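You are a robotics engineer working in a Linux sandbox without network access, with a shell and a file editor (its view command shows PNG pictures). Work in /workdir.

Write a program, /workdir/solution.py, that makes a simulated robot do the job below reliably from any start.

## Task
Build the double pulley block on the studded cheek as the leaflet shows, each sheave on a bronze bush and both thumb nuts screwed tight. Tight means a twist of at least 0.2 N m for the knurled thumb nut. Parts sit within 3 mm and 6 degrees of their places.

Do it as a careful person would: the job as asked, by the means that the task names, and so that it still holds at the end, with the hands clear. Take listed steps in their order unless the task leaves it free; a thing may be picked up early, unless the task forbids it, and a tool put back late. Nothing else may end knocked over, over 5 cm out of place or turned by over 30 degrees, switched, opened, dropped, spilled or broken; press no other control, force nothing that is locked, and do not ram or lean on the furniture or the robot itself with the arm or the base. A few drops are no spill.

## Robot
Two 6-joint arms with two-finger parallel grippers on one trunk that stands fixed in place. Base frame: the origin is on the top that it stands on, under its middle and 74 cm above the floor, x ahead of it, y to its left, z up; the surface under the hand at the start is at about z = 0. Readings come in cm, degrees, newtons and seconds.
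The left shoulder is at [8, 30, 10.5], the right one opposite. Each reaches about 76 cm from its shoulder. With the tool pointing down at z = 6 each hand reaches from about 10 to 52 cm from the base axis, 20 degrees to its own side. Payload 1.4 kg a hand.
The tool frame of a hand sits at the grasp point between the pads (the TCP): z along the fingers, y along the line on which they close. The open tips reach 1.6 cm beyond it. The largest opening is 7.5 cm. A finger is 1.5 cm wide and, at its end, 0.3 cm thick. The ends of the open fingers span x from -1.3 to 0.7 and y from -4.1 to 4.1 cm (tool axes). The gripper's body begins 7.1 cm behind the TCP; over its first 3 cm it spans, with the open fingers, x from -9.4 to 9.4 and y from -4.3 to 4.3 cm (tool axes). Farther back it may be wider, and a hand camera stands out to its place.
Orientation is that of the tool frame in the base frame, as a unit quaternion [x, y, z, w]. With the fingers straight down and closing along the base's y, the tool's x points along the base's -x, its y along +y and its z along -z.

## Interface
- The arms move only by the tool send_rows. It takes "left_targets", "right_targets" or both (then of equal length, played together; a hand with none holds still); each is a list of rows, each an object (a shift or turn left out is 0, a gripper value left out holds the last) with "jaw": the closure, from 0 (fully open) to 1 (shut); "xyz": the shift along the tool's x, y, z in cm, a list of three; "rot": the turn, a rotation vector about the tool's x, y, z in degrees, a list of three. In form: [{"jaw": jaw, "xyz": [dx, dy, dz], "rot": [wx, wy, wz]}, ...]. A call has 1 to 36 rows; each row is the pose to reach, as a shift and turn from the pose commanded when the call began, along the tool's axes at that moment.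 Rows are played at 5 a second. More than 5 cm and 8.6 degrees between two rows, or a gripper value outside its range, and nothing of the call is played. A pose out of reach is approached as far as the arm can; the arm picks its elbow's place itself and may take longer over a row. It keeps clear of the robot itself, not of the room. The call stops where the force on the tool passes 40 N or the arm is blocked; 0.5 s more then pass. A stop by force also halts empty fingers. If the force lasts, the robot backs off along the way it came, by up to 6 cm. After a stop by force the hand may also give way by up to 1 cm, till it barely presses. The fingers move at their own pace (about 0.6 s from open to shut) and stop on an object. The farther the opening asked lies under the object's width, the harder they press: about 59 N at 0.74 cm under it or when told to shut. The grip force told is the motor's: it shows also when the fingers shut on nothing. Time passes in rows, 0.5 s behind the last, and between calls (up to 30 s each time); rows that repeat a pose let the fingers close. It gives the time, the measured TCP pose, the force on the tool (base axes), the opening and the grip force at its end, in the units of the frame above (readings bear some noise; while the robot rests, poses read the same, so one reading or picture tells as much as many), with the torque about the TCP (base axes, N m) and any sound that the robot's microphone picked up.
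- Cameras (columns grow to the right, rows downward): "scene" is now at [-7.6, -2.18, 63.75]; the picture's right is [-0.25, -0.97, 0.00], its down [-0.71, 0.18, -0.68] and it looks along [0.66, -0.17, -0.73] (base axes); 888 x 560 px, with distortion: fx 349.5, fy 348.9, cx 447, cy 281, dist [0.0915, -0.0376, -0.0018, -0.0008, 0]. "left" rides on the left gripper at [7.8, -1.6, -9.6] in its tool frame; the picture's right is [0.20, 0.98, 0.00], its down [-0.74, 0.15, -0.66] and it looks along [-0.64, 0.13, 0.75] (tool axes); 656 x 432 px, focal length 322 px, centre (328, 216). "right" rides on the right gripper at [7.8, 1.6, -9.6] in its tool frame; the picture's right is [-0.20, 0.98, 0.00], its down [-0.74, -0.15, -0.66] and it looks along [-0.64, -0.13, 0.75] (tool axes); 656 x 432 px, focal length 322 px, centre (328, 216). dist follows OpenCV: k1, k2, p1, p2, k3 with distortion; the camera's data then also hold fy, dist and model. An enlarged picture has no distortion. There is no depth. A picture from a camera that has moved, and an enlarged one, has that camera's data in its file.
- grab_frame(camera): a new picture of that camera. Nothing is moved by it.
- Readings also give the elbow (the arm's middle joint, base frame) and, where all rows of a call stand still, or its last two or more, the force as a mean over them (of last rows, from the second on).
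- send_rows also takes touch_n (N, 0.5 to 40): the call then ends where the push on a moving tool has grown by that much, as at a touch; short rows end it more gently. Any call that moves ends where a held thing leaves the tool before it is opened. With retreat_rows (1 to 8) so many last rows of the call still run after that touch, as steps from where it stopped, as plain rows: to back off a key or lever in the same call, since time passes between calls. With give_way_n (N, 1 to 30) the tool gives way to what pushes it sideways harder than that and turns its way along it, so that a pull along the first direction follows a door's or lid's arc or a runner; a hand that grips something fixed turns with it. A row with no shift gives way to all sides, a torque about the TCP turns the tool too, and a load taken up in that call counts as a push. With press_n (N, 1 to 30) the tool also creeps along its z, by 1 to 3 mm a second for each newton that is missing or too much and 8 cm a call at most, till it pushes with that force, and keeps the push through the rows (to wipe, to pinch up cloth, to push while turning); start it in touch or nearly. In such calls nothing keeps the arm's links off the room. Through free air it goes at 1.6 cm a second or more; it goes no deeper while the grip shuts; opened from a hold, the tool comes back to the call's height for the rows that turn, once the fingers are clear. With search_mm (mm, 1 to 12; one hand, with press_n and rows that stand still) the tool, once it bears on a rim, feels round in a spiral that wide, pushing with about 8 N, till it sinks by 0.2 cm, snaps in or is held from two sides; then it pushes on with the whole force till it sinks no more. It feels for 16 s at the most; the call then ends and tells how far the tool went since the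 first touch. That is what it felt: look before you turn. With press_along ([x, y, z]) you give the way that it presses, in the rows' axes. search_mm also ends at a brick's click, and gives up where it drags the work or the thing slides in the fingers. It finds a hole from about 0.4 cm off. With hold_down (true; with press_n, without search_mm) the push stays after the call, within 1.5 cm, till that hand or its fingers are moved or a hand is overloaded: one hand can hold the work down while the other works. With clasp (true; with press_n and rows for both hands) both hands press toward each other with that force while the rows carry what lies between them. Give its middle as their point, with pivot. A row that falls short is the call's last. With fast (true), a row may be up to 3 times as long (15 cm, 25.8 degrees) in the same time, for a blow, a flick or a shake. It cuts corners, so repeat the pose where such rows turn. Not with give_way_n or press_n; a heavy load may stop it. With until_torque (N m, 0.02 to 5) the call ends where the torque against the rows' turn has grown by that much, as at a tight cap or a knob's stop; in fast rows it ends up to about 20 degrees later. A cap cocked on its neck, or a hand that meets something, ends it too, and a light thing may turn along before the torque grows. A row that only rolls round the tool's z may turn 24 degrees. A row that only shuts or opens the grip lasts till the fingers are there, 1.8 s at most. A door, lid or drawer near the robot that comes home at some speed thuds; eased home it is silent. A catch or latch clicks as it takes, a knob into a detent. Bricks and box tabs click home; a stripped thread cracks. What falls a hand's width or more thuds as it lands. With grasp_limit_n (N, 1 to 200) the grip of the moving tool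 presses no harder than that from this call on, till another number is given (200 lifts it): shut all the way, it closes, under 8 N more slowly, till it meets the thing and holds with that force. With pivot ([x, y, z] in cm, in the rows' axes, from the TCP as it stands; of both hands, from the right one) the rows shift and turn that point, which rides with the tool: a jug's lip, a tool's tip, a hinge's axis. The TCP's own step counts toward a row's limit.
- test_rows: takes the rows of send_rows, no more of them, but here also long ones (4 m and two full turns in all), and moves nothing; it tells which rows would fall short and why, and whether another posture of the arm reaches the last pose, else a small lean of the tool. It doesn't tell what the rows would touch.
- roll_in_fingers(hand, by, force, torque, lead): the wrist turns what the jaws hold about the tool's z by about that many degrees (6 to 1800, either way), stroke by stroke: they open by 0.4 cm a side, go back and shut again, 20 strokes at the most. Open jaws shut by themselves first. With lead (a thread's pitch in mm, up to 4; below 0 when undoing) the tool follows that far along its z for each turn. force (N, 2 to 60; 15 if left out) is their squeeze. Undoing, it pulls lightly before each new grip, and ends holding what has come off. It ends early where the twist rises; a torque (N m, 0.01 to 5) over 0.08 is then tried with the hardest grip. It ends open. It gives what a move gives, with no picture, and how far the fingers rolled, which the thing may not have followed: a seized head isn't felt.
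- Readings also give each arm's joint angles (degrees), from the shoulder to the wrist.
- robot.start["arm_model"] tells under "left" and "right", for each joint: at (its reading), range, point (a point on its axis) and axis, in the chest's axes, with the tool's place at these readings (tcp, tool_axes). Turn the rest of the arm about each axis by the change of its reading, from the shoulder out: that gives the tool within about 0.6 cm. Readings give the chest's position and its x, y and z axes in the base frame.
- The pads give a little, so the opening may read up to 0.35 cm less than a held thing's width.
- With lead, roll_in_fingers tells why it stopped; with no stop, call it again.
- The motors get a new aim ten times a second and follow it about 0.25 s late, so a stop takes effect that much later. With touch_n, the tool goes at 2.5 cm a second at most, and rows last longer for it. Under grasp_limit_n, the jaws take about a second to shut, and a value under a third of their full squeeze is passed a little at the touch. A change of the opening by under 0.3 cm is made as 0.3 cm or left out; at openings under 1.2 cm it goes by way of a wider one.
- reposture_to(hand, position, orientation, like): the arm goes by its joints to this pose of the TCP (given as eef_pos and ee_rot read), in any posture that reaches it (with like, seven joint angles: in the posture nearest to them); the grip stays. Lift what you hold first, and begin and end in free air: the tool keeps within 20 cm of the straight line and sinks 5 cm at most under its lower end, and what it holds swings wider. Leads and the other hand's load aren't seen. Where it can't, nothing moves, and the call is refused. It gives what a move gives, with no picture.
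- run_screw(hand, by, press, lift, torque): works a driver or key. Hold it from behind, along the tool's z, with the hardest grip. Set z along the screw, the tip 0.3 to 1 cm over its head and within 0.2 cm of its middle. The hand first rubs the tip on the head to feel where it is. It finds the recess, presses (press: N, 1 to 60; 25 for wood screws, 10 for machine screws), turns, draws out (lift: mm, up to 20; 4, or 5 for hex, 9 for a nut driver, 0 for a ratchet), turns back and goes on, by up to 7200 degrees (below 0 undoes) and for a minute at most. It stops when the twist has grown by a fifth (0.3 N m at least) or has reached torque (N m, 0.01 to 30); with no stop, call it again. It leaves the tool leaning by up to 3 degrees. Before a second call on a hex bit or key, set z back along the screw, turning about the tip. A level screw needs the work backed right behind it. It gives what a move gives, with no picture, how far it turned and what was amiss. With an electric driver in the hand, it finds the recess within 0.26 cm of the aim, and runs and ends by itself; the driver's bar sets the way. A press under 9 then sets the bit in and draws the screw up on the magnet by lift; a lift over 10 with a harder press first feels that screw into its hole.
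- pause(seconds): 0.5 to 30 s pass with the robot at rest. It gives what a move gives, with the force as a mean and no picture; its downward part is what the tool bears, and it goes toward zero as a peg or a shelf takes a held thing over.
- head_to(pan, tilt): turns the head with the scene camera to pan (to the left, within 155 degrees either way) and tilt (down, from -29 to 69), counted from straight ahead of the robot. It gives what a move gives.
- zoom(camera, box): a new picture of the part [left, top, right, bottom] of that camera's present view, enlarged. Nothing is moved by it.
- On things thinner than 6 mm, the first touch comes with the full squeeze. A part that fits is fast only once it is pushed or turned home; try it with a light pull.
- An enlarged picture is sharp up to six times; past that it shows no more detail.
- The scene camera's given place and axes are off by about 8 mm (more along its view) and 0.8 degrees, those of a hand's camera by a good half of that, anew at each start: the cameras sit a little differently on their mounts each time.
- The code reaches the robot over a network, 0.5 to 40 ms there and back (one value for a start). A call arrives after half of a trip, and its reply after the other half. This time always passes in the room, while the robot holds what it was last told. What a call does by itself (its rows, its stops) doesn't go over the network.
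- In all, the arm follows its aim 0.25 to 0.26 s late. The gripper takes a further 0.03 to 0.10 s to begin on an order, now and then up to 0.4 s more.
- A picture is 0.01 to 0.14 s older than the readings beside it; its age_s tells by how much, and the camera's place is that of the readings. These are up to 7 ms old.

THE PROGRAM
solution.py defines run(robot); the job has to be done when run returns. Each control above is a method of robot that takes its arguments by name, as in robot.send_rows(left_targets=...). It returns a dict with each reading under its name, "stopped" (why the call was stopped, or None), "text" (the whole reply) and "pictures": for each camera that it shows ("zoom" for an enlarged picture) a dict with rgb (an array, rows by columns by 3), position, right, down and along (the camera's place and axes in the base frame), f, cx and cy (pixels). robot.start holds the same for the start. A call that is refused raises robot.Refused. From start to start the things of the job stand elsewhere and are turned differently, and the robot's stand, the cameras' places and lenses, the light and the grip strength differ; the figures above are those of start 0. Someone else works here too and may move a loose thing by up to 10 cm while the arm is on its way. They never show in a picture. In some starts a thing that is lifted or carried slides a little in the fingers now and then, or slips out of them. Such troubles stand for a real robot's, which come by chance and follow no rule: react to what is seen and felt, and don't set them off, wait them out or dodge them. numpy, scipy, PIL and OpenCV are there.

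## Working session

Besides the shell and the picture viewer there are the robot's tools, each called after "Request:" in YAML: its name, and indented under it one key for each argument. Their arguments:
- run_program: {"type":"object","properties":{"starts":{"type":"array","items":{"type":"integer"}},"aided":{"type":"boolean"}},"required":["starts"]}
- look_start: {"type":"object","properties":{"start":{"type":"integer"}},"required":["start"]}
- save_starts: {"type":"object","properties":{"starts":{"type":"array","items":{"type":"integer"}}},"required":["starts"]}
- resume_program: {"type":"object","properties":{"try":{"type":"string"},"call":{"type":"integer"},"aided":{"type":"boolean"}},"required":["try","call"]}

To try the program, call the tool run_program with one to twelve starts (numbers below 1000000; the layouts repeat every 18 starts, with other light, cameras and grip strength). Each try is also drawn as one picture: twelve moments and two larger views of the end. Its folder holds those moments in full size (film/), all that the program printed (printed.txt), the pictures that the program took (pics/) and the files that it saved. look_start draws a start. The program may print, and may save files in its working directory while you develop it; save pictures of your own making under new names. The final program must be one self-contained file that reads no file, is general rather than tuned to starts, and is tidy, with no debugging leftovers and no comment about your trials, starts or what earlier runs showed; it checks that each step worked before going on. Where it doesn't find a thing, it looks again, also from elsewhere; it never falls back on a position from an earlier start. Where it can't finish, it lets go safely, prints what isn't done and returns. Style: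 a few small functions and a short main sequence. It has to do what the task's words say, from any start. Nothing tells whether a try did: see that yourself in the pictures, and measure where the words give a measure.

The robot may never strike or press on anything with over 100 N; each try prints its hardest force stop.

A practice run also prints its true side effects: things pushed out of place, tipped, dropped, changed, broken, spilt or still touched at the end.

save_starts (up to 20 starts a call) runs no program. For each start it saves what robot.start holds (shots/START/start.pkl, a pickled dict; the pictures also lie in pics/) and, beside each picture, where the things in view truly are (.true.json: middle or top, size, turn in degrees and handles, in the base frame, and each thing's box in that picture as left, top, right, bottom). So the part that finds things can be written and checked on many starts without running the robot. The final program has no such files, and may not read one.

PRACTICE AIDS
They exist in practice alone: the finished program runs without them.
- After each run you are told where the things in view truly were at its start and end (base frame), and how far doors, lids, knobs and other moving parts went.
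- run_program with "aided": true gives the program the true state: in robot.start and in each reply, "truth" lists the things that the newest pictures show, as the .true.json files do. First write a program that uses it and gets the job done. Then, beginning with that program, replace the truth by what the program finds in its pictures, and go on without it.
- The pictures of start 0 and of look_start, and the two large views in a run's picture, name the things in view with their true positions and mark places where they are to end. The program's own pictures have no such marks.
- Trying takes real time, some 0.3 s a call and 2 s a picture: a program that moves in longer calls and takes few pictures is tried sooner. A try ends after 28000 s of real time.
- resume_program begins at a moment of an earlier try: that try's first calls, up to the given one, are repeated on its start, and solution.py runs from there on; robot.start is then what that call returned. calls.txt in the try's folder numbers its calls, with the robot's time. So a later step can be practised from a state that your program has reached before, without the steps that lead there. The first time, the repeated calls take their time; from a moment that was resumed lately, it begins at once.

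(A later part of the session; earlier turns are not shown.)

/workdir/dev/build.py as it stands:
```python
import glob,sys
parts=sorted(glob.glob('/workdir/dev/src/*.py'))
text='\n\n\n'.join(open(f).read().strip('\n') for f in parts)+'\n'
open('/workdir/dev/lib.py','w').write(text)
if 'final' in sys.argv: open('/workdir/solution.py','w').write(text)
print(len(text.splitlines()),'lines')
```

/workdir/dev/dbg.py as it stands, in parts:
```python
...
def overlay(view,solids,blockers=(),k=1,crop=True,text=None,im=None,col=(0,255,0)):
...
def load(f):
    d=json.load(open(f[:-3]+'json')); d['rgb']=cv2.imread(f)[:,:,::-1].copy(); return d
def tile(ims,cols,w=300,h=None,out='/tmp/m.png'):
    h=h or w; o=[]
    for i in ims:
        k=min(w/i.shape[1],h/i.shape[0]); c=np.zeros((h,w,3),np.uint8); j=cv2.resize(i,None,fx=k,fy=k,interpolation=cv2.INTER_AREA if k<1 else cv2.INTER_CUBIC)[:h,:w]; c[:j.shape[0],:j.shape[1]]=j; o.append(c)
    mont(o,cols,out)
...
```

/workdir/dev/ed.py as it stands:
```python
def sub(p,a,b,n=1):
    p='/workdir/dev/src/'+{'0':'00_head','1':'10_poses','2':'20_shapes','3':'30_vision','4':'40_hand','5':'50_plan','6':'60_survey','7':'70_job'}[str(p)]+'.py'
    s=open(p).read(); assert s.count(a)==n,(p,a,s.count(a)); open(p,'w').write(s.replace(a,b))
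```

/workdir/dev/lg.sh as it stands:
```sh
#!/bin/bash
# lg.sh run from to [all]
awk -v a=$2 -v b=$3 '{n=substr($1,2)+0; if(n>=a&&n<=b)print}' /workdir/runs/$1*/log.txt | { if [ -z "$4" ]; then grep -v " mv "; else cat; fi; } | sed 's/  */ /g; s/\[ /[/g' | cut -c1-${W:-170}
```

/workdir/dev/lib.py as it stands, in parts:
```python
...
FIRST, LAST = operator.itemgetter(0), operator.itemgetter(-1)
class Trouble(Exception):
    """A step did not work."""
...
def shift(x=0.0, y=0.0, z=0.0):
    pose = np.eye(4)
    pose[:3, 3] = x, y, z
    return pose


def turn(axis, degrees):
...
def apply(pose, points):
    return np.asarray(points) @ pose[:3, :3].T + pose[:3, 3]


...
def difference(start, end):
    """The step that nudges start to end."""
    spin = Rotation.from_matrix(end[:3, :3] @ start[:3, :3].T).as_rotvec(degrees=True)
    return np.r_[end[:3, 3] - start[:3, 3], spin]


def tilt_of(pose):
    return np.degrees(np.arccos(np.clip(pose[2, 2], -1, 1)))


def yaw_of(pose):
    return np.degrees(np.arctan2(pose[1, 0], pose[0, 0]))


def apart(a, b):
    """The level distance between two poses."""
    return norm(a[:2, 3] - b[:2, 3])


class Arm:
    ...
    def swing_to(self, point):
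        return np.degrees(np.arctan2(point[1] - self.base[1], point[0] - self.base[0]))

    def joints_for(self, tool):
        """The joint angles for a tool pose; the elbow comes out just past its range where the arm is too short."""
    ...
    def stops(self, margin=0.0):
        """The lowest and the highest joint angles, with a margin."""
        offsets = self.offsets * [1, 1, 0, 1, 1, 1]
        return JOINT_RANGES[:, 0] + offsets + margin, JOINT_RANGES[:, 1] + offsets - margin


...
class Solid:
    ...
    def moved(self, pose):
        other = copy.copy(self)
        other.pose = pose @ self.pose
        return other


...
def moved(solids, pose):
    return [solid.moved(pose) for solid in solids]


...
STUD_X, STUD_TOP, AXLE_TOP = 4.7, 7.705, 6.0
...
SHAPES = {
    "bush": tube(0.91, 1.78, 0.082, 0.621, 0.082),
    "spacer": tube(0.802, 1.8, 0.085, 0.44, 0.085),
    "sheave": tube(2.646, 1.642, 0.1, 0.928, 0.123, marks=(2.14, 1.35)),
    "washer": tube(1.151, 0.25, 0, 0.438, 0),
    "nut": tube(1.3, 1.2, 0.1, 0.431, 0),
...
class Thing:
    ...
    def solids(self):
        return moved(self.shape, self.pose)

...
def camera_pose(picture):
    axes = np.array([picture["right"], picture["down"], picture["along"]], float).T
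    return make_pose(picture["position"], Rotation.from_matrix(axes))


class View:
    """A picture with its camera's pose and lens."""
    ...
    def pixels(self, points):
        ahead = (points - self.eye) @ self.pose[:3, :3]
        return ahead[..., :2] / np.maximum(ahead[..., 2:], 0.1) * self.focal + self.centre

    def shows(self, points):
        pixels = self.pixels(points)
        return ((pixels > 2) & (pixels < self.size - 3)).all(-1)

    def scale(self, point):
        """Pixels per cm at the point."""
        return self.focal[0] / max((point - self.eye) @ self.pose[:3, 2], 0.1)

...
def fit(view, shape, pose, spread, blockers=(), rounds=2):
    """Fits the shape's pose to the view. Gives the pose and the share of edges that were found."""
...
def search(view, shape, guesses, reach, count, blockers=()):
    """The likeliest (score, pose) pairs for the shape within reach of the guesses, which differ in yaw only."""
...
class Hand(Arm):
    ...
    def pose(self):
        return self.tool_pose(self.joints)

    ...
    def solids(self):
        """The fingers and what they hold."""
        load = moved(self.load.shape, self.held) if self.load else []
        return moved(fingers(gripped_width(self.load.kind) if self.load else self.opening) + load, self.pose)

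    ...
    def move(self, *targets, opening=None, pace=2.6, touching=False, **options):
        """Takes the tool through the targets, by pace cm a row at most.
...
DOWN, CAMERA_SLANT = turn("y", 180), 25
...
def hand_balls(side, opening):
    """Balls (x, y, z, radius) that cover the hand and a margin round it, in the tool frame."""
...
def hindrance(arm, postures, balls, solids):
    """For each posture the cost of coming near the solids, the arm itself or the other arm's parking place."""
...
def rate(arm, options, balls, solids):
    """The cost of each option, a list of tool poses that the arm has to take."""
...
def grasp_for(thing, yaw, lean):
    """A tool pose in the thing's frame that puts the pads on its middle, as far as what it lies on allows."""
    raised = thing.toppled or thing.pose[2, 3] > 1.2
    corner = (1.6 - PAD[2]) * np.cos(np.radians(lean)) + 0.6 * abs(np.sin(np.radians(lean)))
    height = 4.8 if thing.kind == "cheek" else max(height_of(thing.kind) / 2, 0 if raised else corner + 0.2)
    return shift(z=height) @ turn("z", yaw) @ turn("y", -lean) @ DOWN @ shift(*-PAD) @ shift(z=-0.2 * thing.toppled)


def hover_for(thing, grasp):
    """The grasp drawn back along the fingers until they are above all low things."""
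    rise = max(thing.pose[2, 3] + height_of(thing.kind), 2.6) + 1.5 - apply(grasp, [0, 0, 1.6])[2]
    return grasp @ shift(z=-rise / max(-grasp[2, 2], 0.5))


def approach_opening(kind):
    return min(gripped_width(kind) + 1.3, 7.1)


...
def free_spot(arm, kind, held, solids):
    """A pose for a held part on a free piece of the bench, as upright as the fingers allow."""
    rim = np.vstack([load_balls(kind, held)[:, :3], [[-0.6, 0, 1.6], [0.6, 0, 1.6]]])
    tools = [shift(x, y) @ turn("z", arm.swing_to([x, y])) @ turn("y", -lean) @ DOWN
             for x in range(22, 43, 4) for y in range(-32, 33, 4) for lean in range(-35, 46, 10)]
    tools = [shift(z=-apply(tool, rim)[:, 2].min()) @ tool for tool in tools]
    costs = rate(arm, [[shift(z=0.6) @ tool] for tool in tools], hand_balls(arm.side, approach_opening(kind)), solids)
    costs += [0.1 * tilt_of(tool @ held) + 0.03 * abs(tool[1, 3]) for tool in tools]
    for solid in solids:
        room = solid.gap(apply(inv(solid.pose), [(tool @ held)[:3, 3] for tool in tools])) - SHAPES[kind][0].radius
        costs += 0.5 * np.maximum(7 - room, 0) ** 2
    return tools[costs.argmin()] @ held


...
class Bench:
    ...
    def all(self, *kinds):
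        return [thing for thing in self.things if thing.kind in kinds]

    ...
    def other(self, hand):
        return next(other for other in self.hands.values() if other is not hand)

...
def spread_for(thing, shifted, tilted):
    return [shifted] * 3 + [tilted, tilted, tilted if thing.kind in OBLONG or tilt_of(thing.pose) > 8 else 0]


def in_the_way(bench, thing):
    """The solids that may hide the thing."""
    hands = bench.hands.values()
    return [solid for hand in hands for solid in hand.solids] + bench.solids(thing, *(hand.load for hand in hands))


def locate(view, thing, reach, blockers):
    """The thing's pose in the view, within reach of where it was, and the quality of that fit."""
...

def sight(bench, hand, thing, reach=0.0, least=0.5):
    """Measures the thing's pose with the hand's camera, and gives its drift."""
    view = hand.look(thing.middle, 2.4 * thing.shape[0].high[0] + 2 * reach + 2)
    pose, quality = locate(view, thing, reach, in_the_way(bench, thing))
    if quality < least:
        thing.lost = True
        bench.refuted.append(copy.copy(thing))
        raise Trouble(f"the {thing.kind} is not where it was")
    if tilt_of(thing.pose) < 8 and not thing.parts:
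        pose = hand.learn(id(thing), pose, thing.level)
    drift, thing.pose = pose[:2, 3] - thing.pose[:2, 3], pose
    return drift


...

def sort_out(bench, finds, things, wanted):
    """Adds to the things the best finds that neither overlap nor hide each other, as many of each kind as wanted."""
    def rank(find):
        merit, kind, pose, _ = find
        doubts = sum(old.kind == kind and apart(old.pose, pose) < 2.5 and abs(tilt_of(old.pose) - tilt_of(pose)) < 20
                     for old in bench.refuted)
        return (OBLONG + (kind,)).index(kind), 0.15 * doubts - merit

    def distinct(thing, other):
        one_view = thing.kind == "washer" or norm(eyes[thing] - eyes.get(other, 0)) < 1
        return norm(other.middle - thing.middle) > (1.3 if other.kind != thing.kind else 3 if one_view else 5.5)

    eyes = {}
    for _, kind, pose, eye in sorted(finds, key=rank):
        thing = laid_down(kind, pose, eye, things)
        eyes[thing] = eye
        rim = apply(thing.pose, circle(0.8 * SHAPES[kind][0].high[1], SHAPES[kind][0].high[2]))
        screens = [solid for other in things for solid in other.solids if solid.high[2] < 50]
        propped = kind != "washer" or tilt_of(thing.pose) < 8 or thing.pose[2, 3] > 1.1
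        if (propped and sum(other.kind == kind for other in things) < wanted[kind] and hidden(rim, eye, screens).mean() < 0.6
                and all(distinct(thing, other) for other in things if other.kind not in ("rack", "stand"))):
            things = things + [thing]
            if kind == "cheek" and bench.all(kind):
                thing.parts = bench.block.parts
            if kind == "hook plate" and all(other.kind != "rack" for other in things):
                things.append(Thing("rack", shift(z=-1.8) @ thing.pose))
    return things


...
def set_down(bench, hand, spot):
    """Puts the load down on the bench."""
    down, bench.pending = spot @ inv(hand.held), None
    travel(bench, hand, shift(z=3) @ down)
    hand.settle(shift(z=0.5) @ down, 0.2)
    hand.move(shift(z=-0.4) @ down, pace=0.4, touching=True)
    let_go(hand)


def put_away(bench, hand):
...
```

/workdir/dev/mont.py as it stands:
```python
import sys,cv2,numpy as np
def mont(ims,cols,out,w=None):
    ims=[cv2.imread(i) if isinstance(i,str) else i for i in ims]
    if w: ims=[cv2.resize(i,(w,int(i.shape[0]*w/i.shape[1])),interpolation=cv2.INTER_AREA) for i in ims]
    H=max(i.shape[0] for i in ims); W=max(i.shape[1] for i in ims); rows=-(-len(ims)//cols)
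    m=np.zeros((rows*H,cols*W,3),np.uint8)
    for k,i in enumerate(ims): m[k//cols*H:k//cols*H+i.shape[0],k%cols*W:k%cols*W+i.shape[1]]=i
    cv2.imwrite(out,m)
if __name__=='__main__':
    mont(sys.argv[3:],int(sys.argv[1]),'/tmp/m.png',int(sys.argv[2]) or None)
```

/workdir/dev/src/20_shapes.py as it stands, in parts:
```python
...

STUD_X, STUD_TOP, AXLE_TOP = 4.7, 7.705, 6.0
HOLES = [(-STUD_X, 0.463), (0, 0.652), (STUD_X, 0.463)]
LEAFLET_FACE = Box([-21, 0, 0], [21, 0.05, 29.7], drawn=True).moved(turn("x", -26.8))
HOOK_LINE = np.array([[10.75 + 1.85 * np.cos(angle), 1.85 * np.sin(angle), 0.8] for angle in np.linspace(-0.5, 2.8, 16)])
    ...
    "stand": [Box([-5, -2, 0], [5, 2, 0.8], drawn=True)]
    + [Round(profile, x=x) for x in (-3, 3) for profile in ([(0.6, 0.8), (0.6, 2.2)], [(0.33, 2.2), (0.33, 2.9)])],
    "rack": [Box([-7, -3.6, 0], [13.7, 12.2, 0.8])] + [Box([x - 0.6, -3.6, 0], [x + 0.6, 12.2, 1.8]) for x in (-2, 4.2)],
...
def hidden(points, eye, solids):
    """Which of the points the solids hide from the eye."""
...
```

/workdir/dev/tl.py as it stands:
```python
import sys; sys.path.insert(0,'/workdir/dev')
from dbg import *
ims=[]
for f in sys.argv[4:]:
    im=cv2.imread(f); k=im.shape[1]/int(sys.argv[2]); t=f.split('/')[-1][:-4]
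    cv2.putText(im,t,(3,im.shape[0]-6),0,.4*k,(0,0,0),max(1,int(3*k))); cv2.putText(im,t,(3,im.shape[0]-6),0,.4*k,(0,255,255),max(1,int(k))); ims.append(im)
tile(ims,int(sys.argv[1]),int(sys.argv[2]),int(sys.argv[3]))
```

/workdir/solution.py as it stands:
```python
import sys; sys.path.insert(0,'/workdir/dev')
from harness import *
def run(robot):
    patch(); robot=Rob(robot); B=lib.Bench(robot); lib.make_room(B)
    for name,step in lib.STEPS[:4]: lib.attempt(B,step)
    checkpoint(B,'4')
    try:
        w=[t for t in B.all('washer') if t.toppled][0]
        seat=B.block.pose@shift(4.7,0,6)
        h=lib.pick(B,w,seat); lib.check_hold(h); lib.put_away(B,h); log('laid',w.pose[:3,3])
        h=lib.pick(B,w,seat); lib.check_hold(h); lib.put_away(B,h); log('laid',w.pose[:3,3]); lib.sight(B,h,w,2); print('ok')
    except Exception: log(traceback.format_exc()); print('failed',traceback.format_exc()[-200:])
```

```bash
cd /workdir; A=runs/030_start62; B=runs/030_start80; C=runs/030_start61; D=runs/030_start68; python3 dev/tl.py 4 400 263 $A/d0134.jpg $A/d0136.jpg $A/d0138.jpg $A/d0142.jpg $A/d0153.jpg $B/d0100.jpg $B/d0102.jpg $B/d0105.jpg $C/d0123.jpg $C/d0135.jpg $D/d0347.jpg $D/d0353.jpg;  W=260 dev/lg.sh 030_start62 153 168 all
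```

```text
[153 204] hold washer q0.58 [0.07 -0.02 -0.01 -2.34 -4.57 4.07] op 2.02
[154 211] SHORT right hand out of reach, approached as far as the arm can: row 29 (row 29: the arm would meet the robot's body; short by 1.5 cm and 3.0 degrees)
[154 211] mv r 30 [22.76 -15.43 7.21] miss [0.76 0.57 2.65 0.09 1.39 -2.99] F [1.3, -0.5, 1.6] Mz -0.01 op 2.02 drive
[155 212] SHORT right hand out of reach, approached as far as the arm can: row 1 (row 1: the arm would meet the robot's body; short by 1.4 cm and 2.0 degrees)
[155 212] mv r 1 [22.76 -15.43 7.2 ] miss [0.76 0.57 2.64 0.09 1.39 -2.99] F [0.6, -0.2, 1.3] Mz -0.03 op 2.02 settle
[156 212] SHORT right hand out of reach, approached as far as the arm can: row 1 (row 1: the arm would meet the robot's body; short by 1.4 cm and 2.0 degrees)
[156 212] mv r 1 [22.76 -15.43 7.2 ] miss [0.76 0.57 2.64 0.09 1.39 -2.99] F [0.8, -0.1, 1.6] Mz 0.02 op 2.02 settle
[157 213] SHORT right hand out of reach, approached as far as the arm can: row 1 (row 1: the arm would meet the robot's body; short by 1.4 cm and 2.0 degrees)
[157 213] mv r 1 [22.75 -15.44 7.2 ] miss [0.75 0.56 2.64 0.01 1.48 -2.88] F [2.2, 0.0, 1.1] Mz -0.04 op 2.02 settle
[158 214] SHORT right hand out of reach, approached as far as the arm can: row 1 (row 1: the arm would meet the robot's body; short by 1.4 cm and 2.0 degrees)
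[158 214] mv r 1 [22.75 -15.44 7.19] miss [0.75 0.56 2.63 0.01 1.48 -2.88] F [1.3, 0.1, 1.8] Mz 0.0 op 2.02 settle
[159 215] SHORT right hand out of reach, approached as far as the arm can: row 1 (row 1: the arm would meet the robot's body; short by 1.4 cm and 2.0 degrees)
[159 215] mv r 1 [22.75 -15.44 7.19] miss [0.75 0.56 2.63 0.01 1.48 -2.88] F [1.2, 0.4, 0.7] Mz -0.02 op 2.02 settle
[160 215] SHORT right hand out of reach, approached as far as the arm can: row 1 (row 1: the arm would meet the robot's body; short by 2.6 cm and 2.0 degrees)
[160 215] mv r 1 [22.75 -15.44 7.19] miss [0.75 0.56 5.13 0.01 1.48 -2.88] F [1.6, 0.1, 1.6] Mz -0.01 op 2.02 settle
[161 216] SHORT right hand out of reach, approached as far as the arm can: row 1 (row 1: the arm would meet the robot's body; short by 2.6 cm and 2.0 degrees)
[161 216] mv r 1 [22.75 -15.44 7.18] miss [0.75 0.56 5.12 0.01 1.48 -2.88] F [1.1, -0.3, 1.7] Mz -0.04 op 2.02 settle
[162 217] SHORT right hand out of reach, approached as far as the arm can: row 1 (row 1: the arm would meet the robot's body; short by 2.6 cm and 2.0 degrees)
[162 217] mv r 1 [22.74 -15.44 7.18] miss [0.74 0.56 5.12 0.01 1.48 -2.88] F [1.2, 0.2, 1.0] Mz 0.0 op 2.02 settle
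[163 218] SHORT right hand out of reach, approached as far as the arm can: row 1 (row 1: the arm would meet the robot's body; short by 2.5 cm and 2.0 degrees)
[163 218] mv r 1 [22.71 -15.51 7.09] miss [0.71 0.49 5.04 0.07 1.34 -2.85] F [0.9, 0.7, 0.9] Mz -0.05 op 2.02 settle
[164 218] SHORT right hand out of reach, approached as far as the arm can: row 1 (row 1: the arm would meet the robot's body; short by 2.6 cm and 2.0 degrees)
[164 218] mv r 1 [22.71 -15.51 7.09] miss [0.71 0.49 5.04 0.07 1.34 -2.85] F [0.7, -0.2, 0.8] Mz -0.02 op 2.02 settle
[165 219] SHORT right hand out of reach, approached as far as the arm can: row 1 (row 1: the arm would meet the robot's body; short by 0.4 cm and 0.0 degrees)
[165 219] mv r 1 [22.71 -15.51 7.09] miss [0.71 0.49 5.94 0.07 1.34 -2.85] F [1.0, 1.5, 0.5] Mz 0.0 op 2.02 set_down
[166 220] mv r 2 [23.45 -14.94 12.84] miss [0.74 0.56 5.75 0.22 0.89 -2.05] F [0.5, -1.2, -1.7] Mz 0.05 op 3.12 let_go
[166 220] laid [23.49 -14.89 0. ]
[166 220] grasp washer right [23.49 -14.89 0. ] tilt0 lean0
[167 226] mv r 16 [23.59 -14.97 6.01] miss [0.18 -0.01 0.31 0.26 -0.28 -0.42] F [-0.3, 1.3, 1.5] Mz -0.05 op 3.62 drive
[168 226] see r washer q0.72 [-0.14 -0.24 -0.15 -0.04 0.06 -0.01] z-0.15 tilt0.1 true[-0.45 0.03] 
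```

View /tmp/m.png

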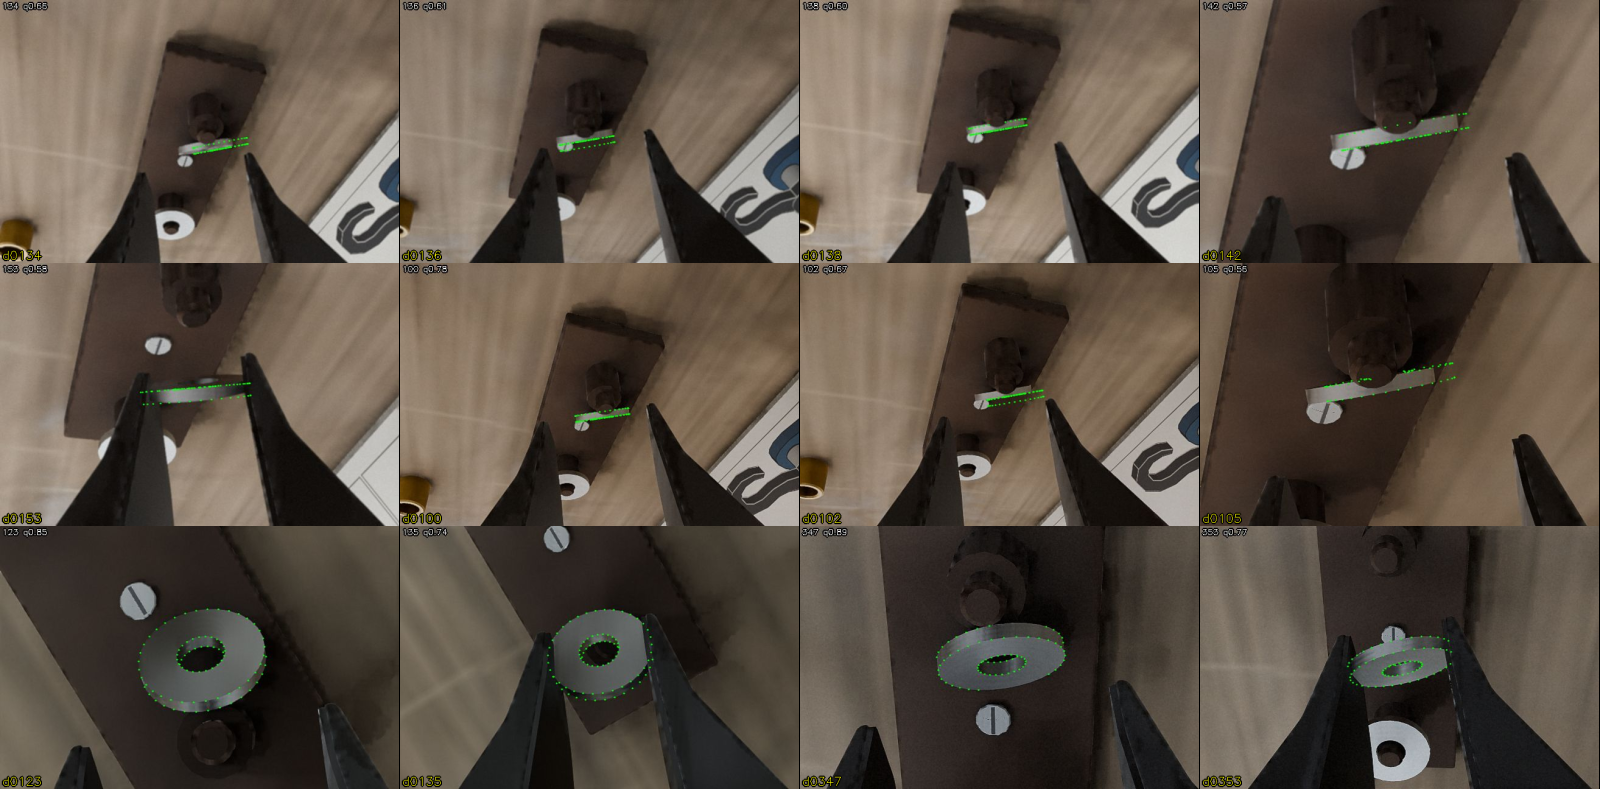

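```bash
cd /workdir; export PYTHONPATH=dev:$PYTHONPATH OMP_NUM_THREADS=1; cat > dev/t30.py <<'EOF'
from dbg import *
import lib
B,_=pickle.load(open(sys.argv[1],'rb'))
w=[t for t in B.all('washer') if t.toppled][0]
print('washer',w.middle,'normal',w.pose[:3,2]); 
for t in B.all('stand','leaflet','washer'): print(t.kind,t.pose[:3,3],yaw_of(t.pose))
for arm in B.hands.values():
  print(arm.side)
  yaws=sorted(range(0,360,10),key=lambda y:abs((w.pose@grasp_for(w,y,0))[2,1]))[:2]
  for yaw in yaws:
    out=[]
    for lean in range(-75,71,10):
        g=w.pose@grasp_for(w,yaw,lean); path=[g,shift(z=1)@g,hover_for(w,g)]
        J=np.array([arm.joints_for(p) for p in path]); lo,hi=arm.stops(.5); sl=np.minimum(J-lo,hi-J).min(0)
        balls=hand_balls(arm.side,approach_opening('washer'))
        if sl.min()<0: out.append('%d:J%d'%(lean,sl.argmin()+1)); continue
        bad=[t.kind[:2] for t in B.things if t is not w and not np.isfinite(hindrance(arm,J,balls,t.solids)).all()]
        out.append('%d:%s'%(lean,'self' if not np.isfinite(hindrance(arm,J,balls,[])).all() else ','.join(bad) or '%.1f'%rate(arm,[path],balls,B.solids(w))[0]))
    print('  ',yaw,*out)
EOF
for s in 62 86 68 61; do python3 dev/t30.py runs/030_start$s/cp_4.pkl; done
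```

```text
washer [49.5  -4.36  1.68] normal [ 0.66 -0.22  0.72]
leaflet [57.29 -0.41  0.  ] -45.88114013186876
stand [50.36 -5.84  0.  ] -43.52889305120925
washer [52.65 -7.82  2.2 ] -0.0035735548414627407
washer [49.41 -4.34  1.59] 162.4220503908148
left
   180 -75:J4 -65:J4 -55:J4 -45:J4 -35:J4 -25:J4 -15:J4 -5:J4 5:J4 15:J4 25:J4 35:J4 45:J4 55:J3 65:J3
   0 -75:J6 -65:J6 -55:J6 -45:J6 -35:J6 -25:J6 -15:J6 -5:J6 5:J6 15:J6 25:J6 35:J4 45:J4 55:J4 65:J4
right
   180 -75:J4 -65:J4 -55:J4 -45:J4 -35:J4 -25:J4 -15:J4 -5:J4 5:J4 15:J4 25:J4 35:J4 45:J4 55:2.5 65:2.4
   0 -75:J6 -65:J6 -55:J6 -45:J6 -35:J6 -25:J6 -15:J6 -5:J4 5:J4 15:J4 25:J4 35:J4 45:J4 55:J4 65:J4
washer [ 40.53 -34.85   1.7 ] normal [-0.7  -0.    0.71]
leaflet [ 49.16 -43.83   0.  ] -88.51246293723659
stand [ 40.22 -36.43   0.  ] -91.32009707369093
washer [ 40.62 -34.85   1.61] 0.0738638122821121
washer [ 40.19 -39.38   2.2 ] -0.0006478640785231716
left
   0 -75:J4 -65:J4 -55:J4 -45:J3 -35:J3 -25:J3 -15:J3 -5:J3 5:J3 15:J3 25:J3 35:J3 45:J3 55:J3 65:J4
   180 -75:J4 -65:J4 -55:J6 -45:J6 -35:J6 -25:J6 -15:J3 -5:J3 5:J3 15:J3 25:J3 35:J3 45:J3 55:J4 65:J4
right
   0 -75:J4 -65:J4 -55:st -45:st -35:st -25:st -15:st -5:st 5:st 15:self 25:self 35:J3 45:J4 55:J4 65:J4
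   180 -75:J4 -65:J4 -55:J4 -45:J4 -35:J4 -25:J6 -15:J6 -5:J6 5:J6 15:J6 25:J6 35:J6 45:J6 55:J6 65:J6
washer [ 42.82 -33.4    1.68] normal [ 0.11 -0.68  0.73]
leaflet [ 51.83 -42.43   0.  ] -87.32767852016283
stand [ 42.61 -35.07   0.  ] -89.74329875729576
washer [ 42.81 -33.31   1.59] 97.36542623115155
washer [ 42.66 -37.99   2.2 ] -0.001391027694575549
left
   0 -75:J6 -65:J6 -55:J6 -45:J6 -35:J6 -25:J6 -15:J6 -5:J6 5:J6 15:J6 25:J4 35:J4 45:J4 55:J4 65:J4
   180 -75:J4 -65:J4 -55:J4 -45:J4 -35:J4 -25:J4 -15:J4 -5:J4 5:J4 15:J4 25:J4 35:J4 45:J3 55:J3 65:J3
right
   0 -75:2.5 -65:2.2 -55:2.0 -45:1.8 -35:1.9 -25:2.1 -15:3.7 -5:J4 5:J4 15:J4 25:J4 35:J4 45:J4 55:J4 65:J4
   180 -75:J4 -65:J4 -55:J4 -45:J4 -35:J4 -25:J4 -15:J4 -5:J4 5:J4 15:wa 25:3.2 35:1.8 45:1.6 55:1.9 65:2.3
washer [48.92 -3.29  1.68] normal [-0.28  0.63  0.72]
leaflet [50.29  7.92  0.  ] -43.541711782273765
stand [47.46 -2.49  0.  ] -45.530111974548845
washer [48.96 -3.36  1.59] 115.23984404019295
washer [45.35 -0.36  2.2 ] -0.0024208872134293177
left
   180 -75:J4 -65:J4 -55:J4 -45:J4 -35:J3 -25:J3 -15:2.0 -5:2.5 5:4.6 15:self 25:self 35:self 45:self 55:J4 65:J4
   0 -75:J6 -65:J6 -55:J6 -45:J6 -35:J6 -25:J6 -15:J6 -5:J6 5:J6 15:J6 25:J6 35:J6 45:J6 55:J6 65:J6
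right
   180 -75:J4 -65:5.3 -55:J4 -45:J4 -35:J4 -25:J4 -15:J4 -5:J4 5:J4 15:J4 25:J4 35:J4 45:J4 55:J4 65:J4
   0 -75:J4 -65:J4 -55:J4 -45:J4 -35:J4 -25:J4 -15:J4 -5:J4 5:J4 15:J4 25:J4 35:J4 45:J4 55:J4 65:J4
```

```bash
cd /workdir; cat dev/dbg.py; ls runs/030_start80/pics | tail -8; cat runs/030_start80/pics/$(ls runs/030_start80/pics | grep json | grep -v true | tail -1); tail -15 runs/030_start80/calls.txt | cut -c1-100
```

```text
import sys; sys.path.insert(0,'/workdir/dev')
import os, numpy as np, cv2, pickle, json, time
from lib import *
from mont import mont
np.set_printoptions(precision=2, suppress=True, linewidth=170)
NAMES={'studded cheek':'cheek','hook plate':'hook plate','top cheek':'top cheek','bronze bush':'bush','rope sheave':'sheave','steel spacer':'spacer','thick washer':'washer','knurled thumb nut':'nut','pulley leaflet':'leaflet'}
def true_pose(t):
    T=shift(t['centre'][0],t['centre'][1],t['foot_top_z'][0])@turn('z',t['yaw'])
    if 'hook' in t['name']: T=T@shift(-3.37)
    return T
def true_things(s):
    from lay import layout
    return [(NAMES[t['name']],true_pose(t),t) for t in layout(s%18)]
def overlay(view,solids,blockers=(),k=1,crop=True,text=None,im=None,col=(0,255,0)):
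    if im is None: im=cv2.resize(view.rgb[:,:,::-1],None,fx=k,fy=k,interpolation=cv2.INTER_CUBIC)
    P,_=outline(solids,view.eye,blockers); P=P[view.shows(P)]
    uv=(view.pixels(P)+.5)*k-.5
    for u in uv: cv2.circle(im,tuple(np.rint(u*16).astype(int).tolist()),13,col,-1,cv2.LINE_AA,4)
    if crop and len(uv):
        lo=np.maximum(uv.min(0)-25,0).astype(int); hi=(uv.max(0)+25).astype(int); im=im[lo[1]:hi[1],lo[0]:hi[0]].copy()
    if text: cv2.putText(im,text,(3,14),cv2.FONT_HERSHEY_SIMPLEX,.45,(0,0,0),3); cv2.putText(im,text,(3,14),cv2.FONT_HERSHEY_SIMPLEX,.45,(255,255,255),1)
    return im
def load(f):
    d=json.load(open(f[:-3]+'json')); d['rgb']=cv2.imread(f)[:,:,::-1].copy(); return d
def tile(ims,cols,w=300,h=None,out='/tmp/m.png'):
    h=h or w; o=[]
    for i in ims:
        k=min(w/i.shape[1],h/i.shape[0]); c=np.zeros((h,w,3),np.uint8); j=cv2.resize(i,None,fx=k,fy=k,interpolation=cv2.INTER_AREA if k<1 else cv2.INTER_CUBIC)[:h,:w]; c[:j.shape[0],:j.shape[1]]=j; o.append(c)
    mont(o,cols,out)
def fake_things(s,noise=0.):
    TH=true_things(s); rng=np.random.default_rng(s); out=[]
    if s%18==8 and sum(k=='washer' for k,_,_ in TH)==1:
        W=[t for k,t,_ in TH if k=='washer'][0]; L=[t for k,t,_ in TH if k=='leaflet'][0]
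        TH.append(('washer',shift(*(L[:3,0]*-4.6))@shift(0,0,-1.4)@W,{'tilt':44,'centre':[0,0,1.6]}))
    L=[t for k,t,_ in TH if k=='leaflet'][0]; W=sorted([t for k,t,_ in TH if k=='washer'],key=lambda t:-t[2,3])
    d=W[1][:3,3]-W[0][:3,3]; u=L[:3,0]*np.sign(d@L[:3,0]); S=shift(*(W[0][:3,3]+3*u)[:2])@turn('z',np.degrees(np.arctan2(u[1],u[0])))
    for k,T,t in TH:
        if k=='leaflet': T=T@shift(0,-9.65)
        if k=='washer' and t['tilt']>20: T=shift(T[0,3],T[1,3],1.6)@turn('z',yaw_of(S)+float(os.environ.get('WY',0)))@turn('y',-44)@shift(z=-.125)
        elif k=='washer': T[2,3]=2.2 if T[2,3]>2 else .8
        elif k in PLATES[1:]: T[2,3]=1.8
        else: T[2,3]=0
        out.append(Thing(k,T))
        if k=='hook plate': out.append(Thing('rack',shift(z=-1.8)@T))
    out.append(Thing('stand',S))
    e=rng.normal(0,noise,2)
    for t in out: t.pose=shift(*e)@t.pose
    return out+[Thing('pole',np.eye(4))]
STEPS=[('bush',0,.8),('sheave',0,.8),('spacer',1,.8),('spacer',-1,.8),('hook plate',0,2.6),('bush',0,3.4),('sheave',0,3.4),('spacer',1,3.4),('spacer',-1,3.4),('top cheek',0,5.2),('washer',1,6),('washer',-1,6),('nut',1,7),('nut',-1,7)]
113_zoom.json
113_zoom.png
116_zoom.json
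116_zoom.png
118_zoom.json
118_zoom.png
121_zoom.json
121_zoom.png
{"position": [39.39, 0.59, 12.68], "right": [0.4541, 0.8861, 0.0936], "down": [0.4352, -0.3122, 0.8444], "along": [0.7773, -0.3427, -0.5275], "f": 1426.1, "cx": 287.2, "cy": 491.4, "age_s": 0.044}99 171.7 s send_rows
100 171.8 s zoom
101 173.8 s send_rows
102 173.9 s zoom
103 174.8 s send_rows
104 175.6 s send_rows
105 175.6 s zoom
106 176.8 s send_rows
107 177.6 s send_rows
108 178.4 s send_rows
109 179.1 s send_rows
110 179.9 s send_rows
111 180.6 s send_rows
112 181.8 s send_rows
113 183.0 s send_rows
```

```bash
cd /workdir; export PYTHONPATH=dev:$PYTHONPATH OMP_NUM_THREADS=1; cat > /tmp/e2.py <<'EOF'
from ed import sub
sub(2,'''        if not self.oval and self.high[2] - self.low[2] > 1:
            heights = np.arange(self.low[2] + 0.2, self.high[2] - 0.2, 0.2)
''','''        if not self.oval:
            inset = min((self.high[2] - self.low[2]) / 4, 0.2)
            heights = np.linspace(self.low[2] + inset, self.high[2] - inset, max(int(5 * (self.high[2] - self.low[2])) - 1, 3))
''')
EOF
python3 /tmp/e2.py; python3 dev/build.py; cat > dev/t31.py <<'EOF'
from dbg import *
import lib, glob
LEANING = shift(1.4, 0, 1.68) @ turn("y", 44) @ shift(z=-0.125)
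ims=[]
for run in sys.argv[1:]:
    B,_=pickle.load(open(f'runs/{run}/cp_4.pkl','rb'))
    calls=[l.split() for l in open(f'runs/{run}/calls.txt')]; n0=_
    pics=sorted(glob.glob(f'runs/{run}/pics/*.png'),key=lambda f:int(os.path.basename(f).split('_')[0]))
    nafter=sum(1 for c in calls if c[0].isdigit() and int(c[0])>n0 and c[-1] in('zoom','grab_frame'))
    st=B.all('stand')[0]; w=[t for t in B.all('washer') if t.toppled][0]
    for f in pics[-nafter:][:2]:
        p=load(f); v=View(p,camera_pose(p))
        S,q=locate(v,st,3,[])
        out=[]
        for mode in (0,1):
            if mode==0: P,q2=locate(v,w,3,moved(st.shape,S))
            else:
                bl=moved(st.shape,S)
                g=[f for x in (-3,3) for f in search(v,w.shape,[S@shift(x)@turn('z',y)@LEANING for y in range(0,360,6)],.25,1,bl)]
                P,q2=max((fit(v,w.shape,G,spread_for(w,.1,2),bl) for _,G in g),key=LAST)
            R=inv(S)@P; out.append('%s n%s q%.2f'%(apply(R,[0,0,.125]),R[:3,2],q2))
            im=overlay(v,moved(w.shape,P),moved(st.shape,S),k=2,text='m%d q%.2f'%(mode,q2)); ims.append(im)
        print(run[4:],'stand q%.2f'%q,*out,sep=' | ')
tile(ims,8,200,150)
EOF
python3 dev/t31.py 030_start62 030_start80 030_start61 030_start68 030_start79
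```

```text
1483 lines
start62 | stand q0.32 | [-2.27  0.31  2.32] n[0.65 0.31 0.69] q0.49 | [-1.63  0.51  1.65] n[0.68 0.35 0.65] q0.70
start62 | stand q0.35 | [-2.6   0.17  2.58] n[0.62 0.27 0.74] q0.67 | [-1.72  0.38  1.76] n[0.61 0.28 0.74] q0.72
start80 | stand q0.41 | [-1.79  0.38  1.88] n[0.62 0.3  0.73] q0.84 | [-1.71  0.41  1.74] n[0.64 0.3  0.7 ] q0.88
start80 | stand q0.45 | [-1.78  0.4   1.82] n[0.61 0.31 0.73] q0.91 | [-1.72  0.42  1.77] n[0.61 0.31 0.73] q0.91
start61 | stand q0.36 | [1.63 0.48 1.87] n[-0.63  0.26  0.73] q0.84 | [1.63 0.49 1.8 ] n[-0.63  0.26  0.73] q0.86
start61 | stand q0.43 | [1.59 0.53 1.8 ] n[-0.64  0.28  0.71] q0.79 | [1.58 0.52 1.72] n[-0.64  0.28  0.72] q0.81
start68 | stand q0.44 | [-1.62  0.24  1.71] n[0.68 0.18 0.71] q0.91 | [-1.63  0.25  1.73] n[0.68 0.19 0.71] q0.90
start68 | stand q0.46 | [-1.66  0.25  1.86] n[0.69 0.18 0.7 ] q0.87 | [-1.64  0.25  1.81] n[0.69 0.18 0.7 ] q0.86
start79 | stand q0.39 | [1.6  0.56 1.86] n[-0.64  0.29  0.71] q0.86 | [1.6  0.56 1.83] n[-0.64  0.28  0.71] q0.85
start79 | stand q0.31 | [-1.44  0.32  2.98] n[-0.65  0.36  0.67] q0.87 | [-1.49  0.25  1.6 ] n[ 0.65 -0.07  0.75] q0.22
```

View /tmp/m.png

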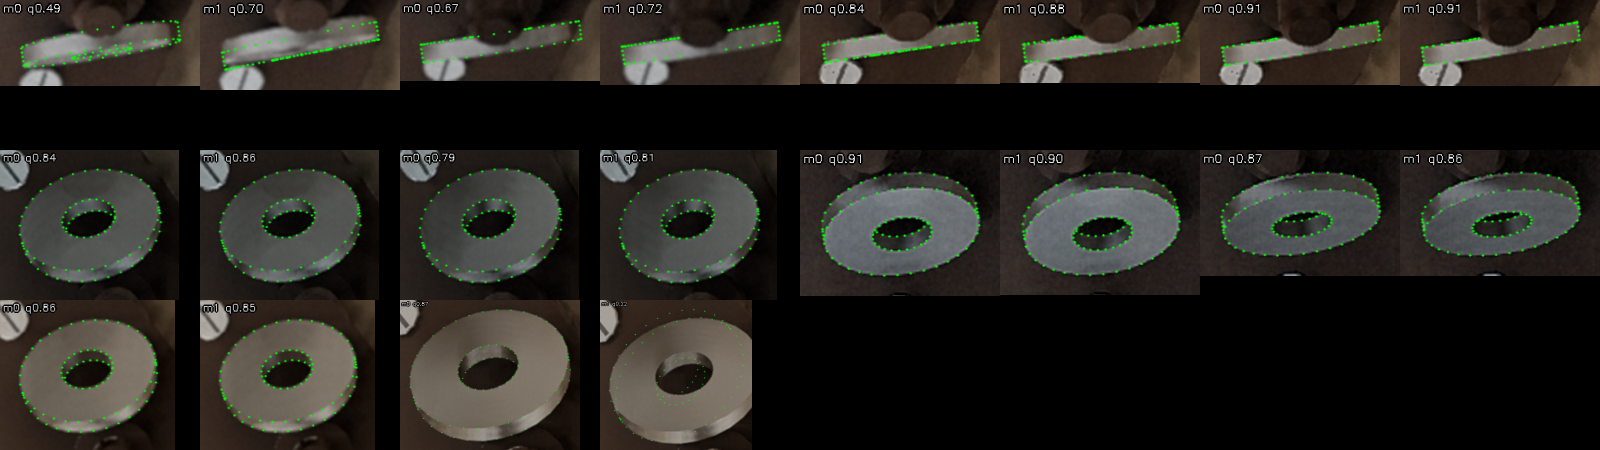

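```bash
cd /workdir; export PYTHONPATH=dev:$PYTHONPATH OMP_NUM_THREADS=1; cat > /tmp/e3.py <<'EOF'
from ed import sub
sub(2,'''STUD_X, STUD_TOP, AXLE_TOP = 4.7, 7.705, 6.0
''','''STUD_X, STUD_TOP, AXLE_TOP = 4.7, 7.705, 6.0
POSTS, LEANING = (-3, 3), shift(1.4, 0, 1.7) @ turn("y", 44) @ shift(z=-0.125)
''')
sub(2,'''for x in (-3, 3) for profile''','''for x in POSTS for profile''')
sub(6,'''def sight(bench, hand, thing, reach=0.0, least=0.5):''','''def locate_leaning(view, stand, blockers):
    """Fits of a washer that leans on either post of the stand. The post tells its place even where it is seen edge-on."""
    pose, shape = locate(view, stand, 3.5, blockers)[0], SHAPES["washer"]
    blockers = blockers + moved(stand.shape, pose)
    rounds = [[pose @ shift(x) @ turn("z", yaw) @ LEANING for yaw in range(0, 360, 6)] for x in POSTS]
    return [fit(view, shape, guess, [0.1, 0.1, 0.1, 2, 2, 2], blockers)
            for guesses in rounds for _, guess in search(view, shape, guesses, 0.25, 1, blockers)]


def sight(bench, hand, thing, reach=0.0, least=0.5):''')
sub(6,'''    pose, quality = locate(view, thing, reach, in_the_way(bench, thing))
''','''    fits = [locate(view, thing, reach, in_the_way(bench, thing))]
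    for stand in bench.all("stand") if thing.kind == "washer" and thing.toppled and reach else ():
        fits += [(pose, quality + 0.05) for pose, quality in locate_leaning(view, stand, hand.solids)]
    pose, quality = max(fits, key=LAST)
''')
sub(6,'''def sort_out(bench, finds, things, wanted):''','''def at_rest(thing, things):
    """Whether the thing can stay as it is: one that lies aslant has to lean on a post."""
    post = thing.pose @ inv(LEANING)
    return not 8 < tilt_of(thing.pose) < 70 or any(
        apart(stand.pose @ shift(x), post) < 1 for stand in things if stand.kind == "stand" for x in POSTS)


def sort_out(bench, finds, things, wanted):''')
sub(6,'''    post = thing.pose @ inv(LEANING)
''','''    post = shift(*thing.middle) @ turn("z", yaw_of(thing.pose @ turn("y", -90))) @ shift(-LEANING[0, 3])
''')
sub(6,'''        propped = kind != "washer" or tilt_of(thing.pose) < 8 or thing.pose[2, 3] > 1.1
        if (propped and sum(other.kind == kind for other in things) < wanted[kind] and hidden(rim, eye, screens).mean() < 0.6
                and all(''','''        if (sum(other.kind == kind for other in things) < wanted[kind] and at_rest(thing, things)
                and hidden(rim, eye, screens).mean() < 0.6
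                and all(''')
sub(5,'''    tools = [shift(x, y) @ turn("z", arm.swing_to([x, y])) @ turn("y", -lean) @ DOWN
             for x in range(22, 43, 4) for y in range(-32, 33, 4) for lean in range(-35, 46, 10)]
''','''    tools = [shift(*arm.base[:2]) @ turn("z", swing) @ shift(out) @ turn("y", -lean) @ DOWN
             for swing in range(-60, 61, 6) for out in range(28, 45, 4) for lean in range(-35, 46, 10)]
''')
sub(7,'''    hand.move(shift(z=-0.4) @ down, pace=0.4, touching=True)
''','''    hand.move(shift(z=-0.4) @ down, pace=0.4, touching=True)
    if difference(down, hand.pose)[2] > 1:
        raise Trouble(f"the {hand.load.kind} did not get down to the bench")
''')
EOF
python3 /tmp/e3.py; python3 dev/build.py; python3 - <<'EOF'
from dbg import *
for r in (61,62,68,79,80,86):
    B,_=pickle.load(open(f'runs/030_start{r}/cp_4.pkl','rb')); w=[t for t in B.all('washer') if t.toppled][0]; print(r,at_rest(w,B.things))
EOF
grep SORT runs/030_start86/log.txt | cut -c1-330; echo; grep SORT runs/030_start68/log.txt | cut -c1-330
```

```text
1505 lines
61 True
62 True
68 True
79 True
80 True
86 False
[35 11]  SORT le(49,-44,0.0)0 to(34,-62,1.8)112 st(40,-36,0.0)86 nu(33,-47,0.0)146 sh(53,-13,0.0)133 bu(39,-21,0.0)126 bu(13,-14,0.0)124 wa(40,-40,2.2)122 sp(42,2,0.0)120 sp(20,-21,0.0)117 sp(33,-11,0.0)113 sp(15,-19,0.0)110
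[67 51]  SORT le(49,-44,0.0)0 ch(2,-53,0.0)114 to(34,-62,1.8)126 st(40,-36,0.0)86 nu(33,-47,0.0)146 sh(53,-13,0.0)133 bu(39,-21,0.0)126 bu(13,-14,0.0)124 wa(40,-40,2.2)122 sp(42,2,0.0)120 sp(20,-21,0.0)117 sp(33,-11,0.0)113 sp(15,-19,0.0)110
[144 180]  SORT le(49,-44,0.0)0 ch(19,-1,-0.1)0 st(40,-36,0.0)0 to(34,-62,1.8)0 nu(18,-59,0.0)133 bu(13,-14,0.0)126 bu(39,-21,0.0)124 sp(33,-11,0.0)122 sp(20,-21,0.0)118 sp(15,-19,0.0)113 nu(33,-47,0.0)0 sh(53,-13,0.0)0 wa(40,-39,2.2)0 sp(42,2,0.0)0
[147 219]  SORT le(49,-44,0.0)0 ch(19,-1,-0.1)0 st(40,-36,0.0)0 to(34,-62,1.8)0 nu(18,-59,0.0)133 bu(13,-14,0.0)126 bu(39,-21,0.0)124 wa(40,-39,2.2)122 sp(33,-11,0.0)122 sp(20,-21,0.0)118 sp(15,-19,0.0)113 nu(33,-47,0.0)0 sh(53,-13,0.0)0 sp(42,2,0.0)0
[147 219]  SORT le(49,-44,0.0)0 ch(19,-1,-0.1)0 st(40,-36,0.0)0 to(34,-62,1.8)0 nu(18,-59,0.0)133 wa(41,-35,1.6 T45)132 bu(13,-14,0.0)126 bu(39,-21,0.0)124 wa(40,-39,2.2)122 sp(33,-11,0.0)122 sp(20,-21,0.0)118 sp(15,-19,0.0)113 nu(33,-47,0.0)0 sh(53,-13,0.0)0 sp(42,2,0.0)0
[179 227]  SORT le(49,-44,0.0)0 ch(19,-1,-0.1)0 st(40,-36,0.0)0 to(34,-62,1.8)126 nu(18,-59,0.0)133 sh(53,-13,0.0)133 wa(41,-35,1.6 T45)132 bu(13,-14,0.0)126 bu(39,-21,0.0)124 wa(40,-39,2.2)122 sp(33,-11,0.0)122 sp(20,-21,0.0)118 sp(15,-19,0.0)113 nu(33,-47,0.0)0 sp(42,2,0.0)0
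[218 274]  SORT le(49,-44,0.0)0 ch(19,-1,-0.1)0 st(40,-36,0.0)0 to(34,-62,1.8)126 sh(53,-13,0.0)136 nu(18,-59,0.0)133 wa(41,-35,1.6 T45)132 bu(13,-14,0.0)126 bu(39,-21,0.0)124 wa(40,-39,2.2)122 sp(33,-11,0.0)122 sp(20,-21,0.0)118 sp(15,-19,0.0)113 nu(33,-47,0.0)0 sp(42,2,0.0)0
[264 320]  SORT le(49,-44,0.0)0 ch(19,-1,-0.1)0 st(40,-36,0.0)0 ho(27,-60,1.8)100 ra(27,-60,0.0)0 to(34,-62,1.8)126 sh(53,-13,0.0)136 nu(18,-59,0.0)133 wa(41,-35,1.6 T45)132 bu(13,-14,0.0)126 bu(39,-21,0.0)124 wa(40,-39,2.2)122 sp(33,-11,0.0)122 sp(20,-21,0.0)118 sp(15,-19,0.0)113 nu(33,-47,0.0)0 sp(42,2,0.0)0
[414 445]  SORT le(49,-44,0.0)0 ch(19,-1,-0.1)0 st(40,-36,0.0)0 ho(27,-60,1.8)100 ra(27,-60,0.0)0 to(34,-62,1.8)126 sh(53,-13,0.0)136 nu(18,-59,0.0)133 wa(41,-35,1.6 T45)132 bu(13,-14,0.0)126 bu(39,-21,0.0)124 wa(40,-39,2.2)122 sp(33,-11,0.0)122 sp(20,-21,0.0)118 sp(15,-19,0.0)113 sh(13,-39,0.0)104 nu(33,-47,0.0)0 sp(42,2,0.0)0

[31 10]  SORT le(52,-43,0.0)0 ch(5,-52,0.0)120 to(4,-51,1.8)100 st(43,-35,0.0)82 sh(55,-12,0.0)134 sp(44,3,0.0)127 bu(41,-20,0.0)127 bu(15,-14,0.0)126 sp(35,-10,0.0)124 sp(22,-20,0.0)122 wa(43,-38,2.2)118 sp(17,-18,0.0)118
[99 131]  SORT le(52,-42,0.0)0 ch(19,-1,-0.1)0 st(43,-35,0.0)0 ho(29,-60,1.8)82 ra(29,-60,0.0)0 to(37,-60,1.8)126 nu(21,-58,0.0)143 bu(41,-20,0.0)128 sp(22,-20,0.0)123 bu(15,-14,0.0)123 sp(17,-18,0.0)121 sp(34,-10,0.0)121 sh(55,-12,0.0)0 sp(43,3,0.0)0 wa(43,-38,2.2)0
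[101 169]  SORT le(52,-42,0.0)0 ch(19,-1,-0.1)0 st(43,-35,0.0)0 ho(29,-60,1.8)82 ra(29,-60,0.0)0 to(37,-60,1.8)126 nu(21,-58,0.0)143 wa(43,-38,2.2)139 bu(41,-20,0.0)128 sp(22,-20,0.0)123 bu(15,-14,0.0)123 sp(17,-18,0.0)121 sp(34,-10,0.0)121 sh(55,-12,0.0)0 sp(43,3,0.0)0
[101 169]  SORT le(52,-42,0.0)0 ch(19,-1,-0.1)0 st(43,-35,0.0)0 ho(29,-60,1.8)82 ra(29,-60,0.0)0 to(37,-60,1.8)126 nu(21,-58,0.0)143 wa(43,-33,1.6 T44)140 wa(43,-38,2.2)139 bu(41,-20,0.0)128 sp(22,-20,0.0)123 bu(15,-14,0.0)123 sp(17,-18,0.0)121 sp(34,-10,0.0)121 sh(55,-12,0.0)0 sp(43,3,0.0)0
[129 176]  SORT le(52,-42,0.0)0 ch(19,-1,-0.1)0 st(43,-35,0.0)0 ho(29,-60,1.8)82 ra(29,-60,0.0)0 to(37,-60,1.8)126 nu(36,-46,0.0)148 nu(21,-58,0.0)143 wa(43,-33,1.6 T44)140 wa(43,-38,2.2)139 sh(55,-12,0.0)134 bu(41,-20,0.0)128 sp(22,-20,0.0)123 bu(15,-14,0.0)123 sp(17,-18,0.0)121 sp(34,-10,0.0)121 sp(43,3,0.0)0
[164 209]  SORT le(52,-42,0.0)0 ch(19,-1,-0.1)0 st(43,-35,0.0)0 ho(29,-60,1.8)82 ra(29,-60,0.0)0 to(37,-60,1.8)126 nu(36,-46,0.0)148 nu(21,-58,0.0)143 wa(43,-33,1.6 T44)140 wa(43,-38,2.2)139 sh(55,-12,0.0)137 bu(41,-20,0.0)128 sp(22,-20,0.0)123 bu(15,-14,0.0)123 sp(17,-18,0.0)121 sp(34,-10,0.0)121 sp(43,3,0.0)0
[341 352]  SORT le(52,-42,0.0)0 ch(19,-1,-0.1)0 st(43,-35,0.0)0 ho(29,-60,1.8)82 ra(29,-60,0.0)0 to(37,-60,1.8)126 nu(36,-46,0.0)148 nu(21,-58,0.0)143 wa(43,-33,1.6 T44)140 wa(43,-38,2.2)139 sh(55,-12,0.0)137 bu(41,-20,0.0)128 sp(22,-20,0.0)123 bu(15,-14,0.0)123 sp(17,-18,0.0)121 sp(34,-10,0.0)121 sh(13,-39,0.0)102 sp(43,3,0.0)0
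```

```bash
cd /workdir; export PYTHONPATH=dev:$PYTHONPATH OMP_NUM_THREADS=1; cat > dev/t32.py <<'EOF'
# views that show a point: t32.py run x y [first last]
from dbg import *
import glob
run=sys.argv[1]; P=np.array([float(sys.argv[2]),float(sys.argv[3]),.8]); ims=[]; seen=[]
for f in sorted(glob.glob(f'runs/{run}/pics/*.json'),key=lambda f:int(os.path.basename(f).split('_')[0])):
    if 'true' in f or 'zoom' not in f: continue
    d=json.load(open(f)); d['rgb']=np.zeros((560,888,3) if d['position'][2]>60 else (432,656,3),np.uint8)
    v=View(d,camera_pose(d)); uv=v.pixels(P)
    if not v.shows(P) or (P-v.eye)@v.pose[:3,2]<1 or min(uv.min(),(v.size-uv).min())<40: continue
    n=int(os.path.basename(f).split('_')[0])
    if seen and n-seen[-1][0]<25 and norm(seen[-1][1]-v.eye)<1: continue
    seen.append((n,v.eye)); im=cv2.imread(f[:-4]+'png'); r=int(float(os.environ.get('R',9))*v.scale(P)); u=uv.astype(int)
    im=cv2.copyMakeBorder(im,r,r,r,r,0)[u[1]:u[1]+2*r,u[0]:u[0]+2*r]; im=cv2.resize(im,(260,260))
    cv2.putText(im,'%d eye %.0f %.0f %.0f'%(n,*v.eye),(3,14),0,.45,(0,255,255),1); ims.append(im)
tile(ims[:24],6,260)
EOF
python3 dev/t32.py 030_start86 13.8 -39.7
```

```text
(no output)
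```

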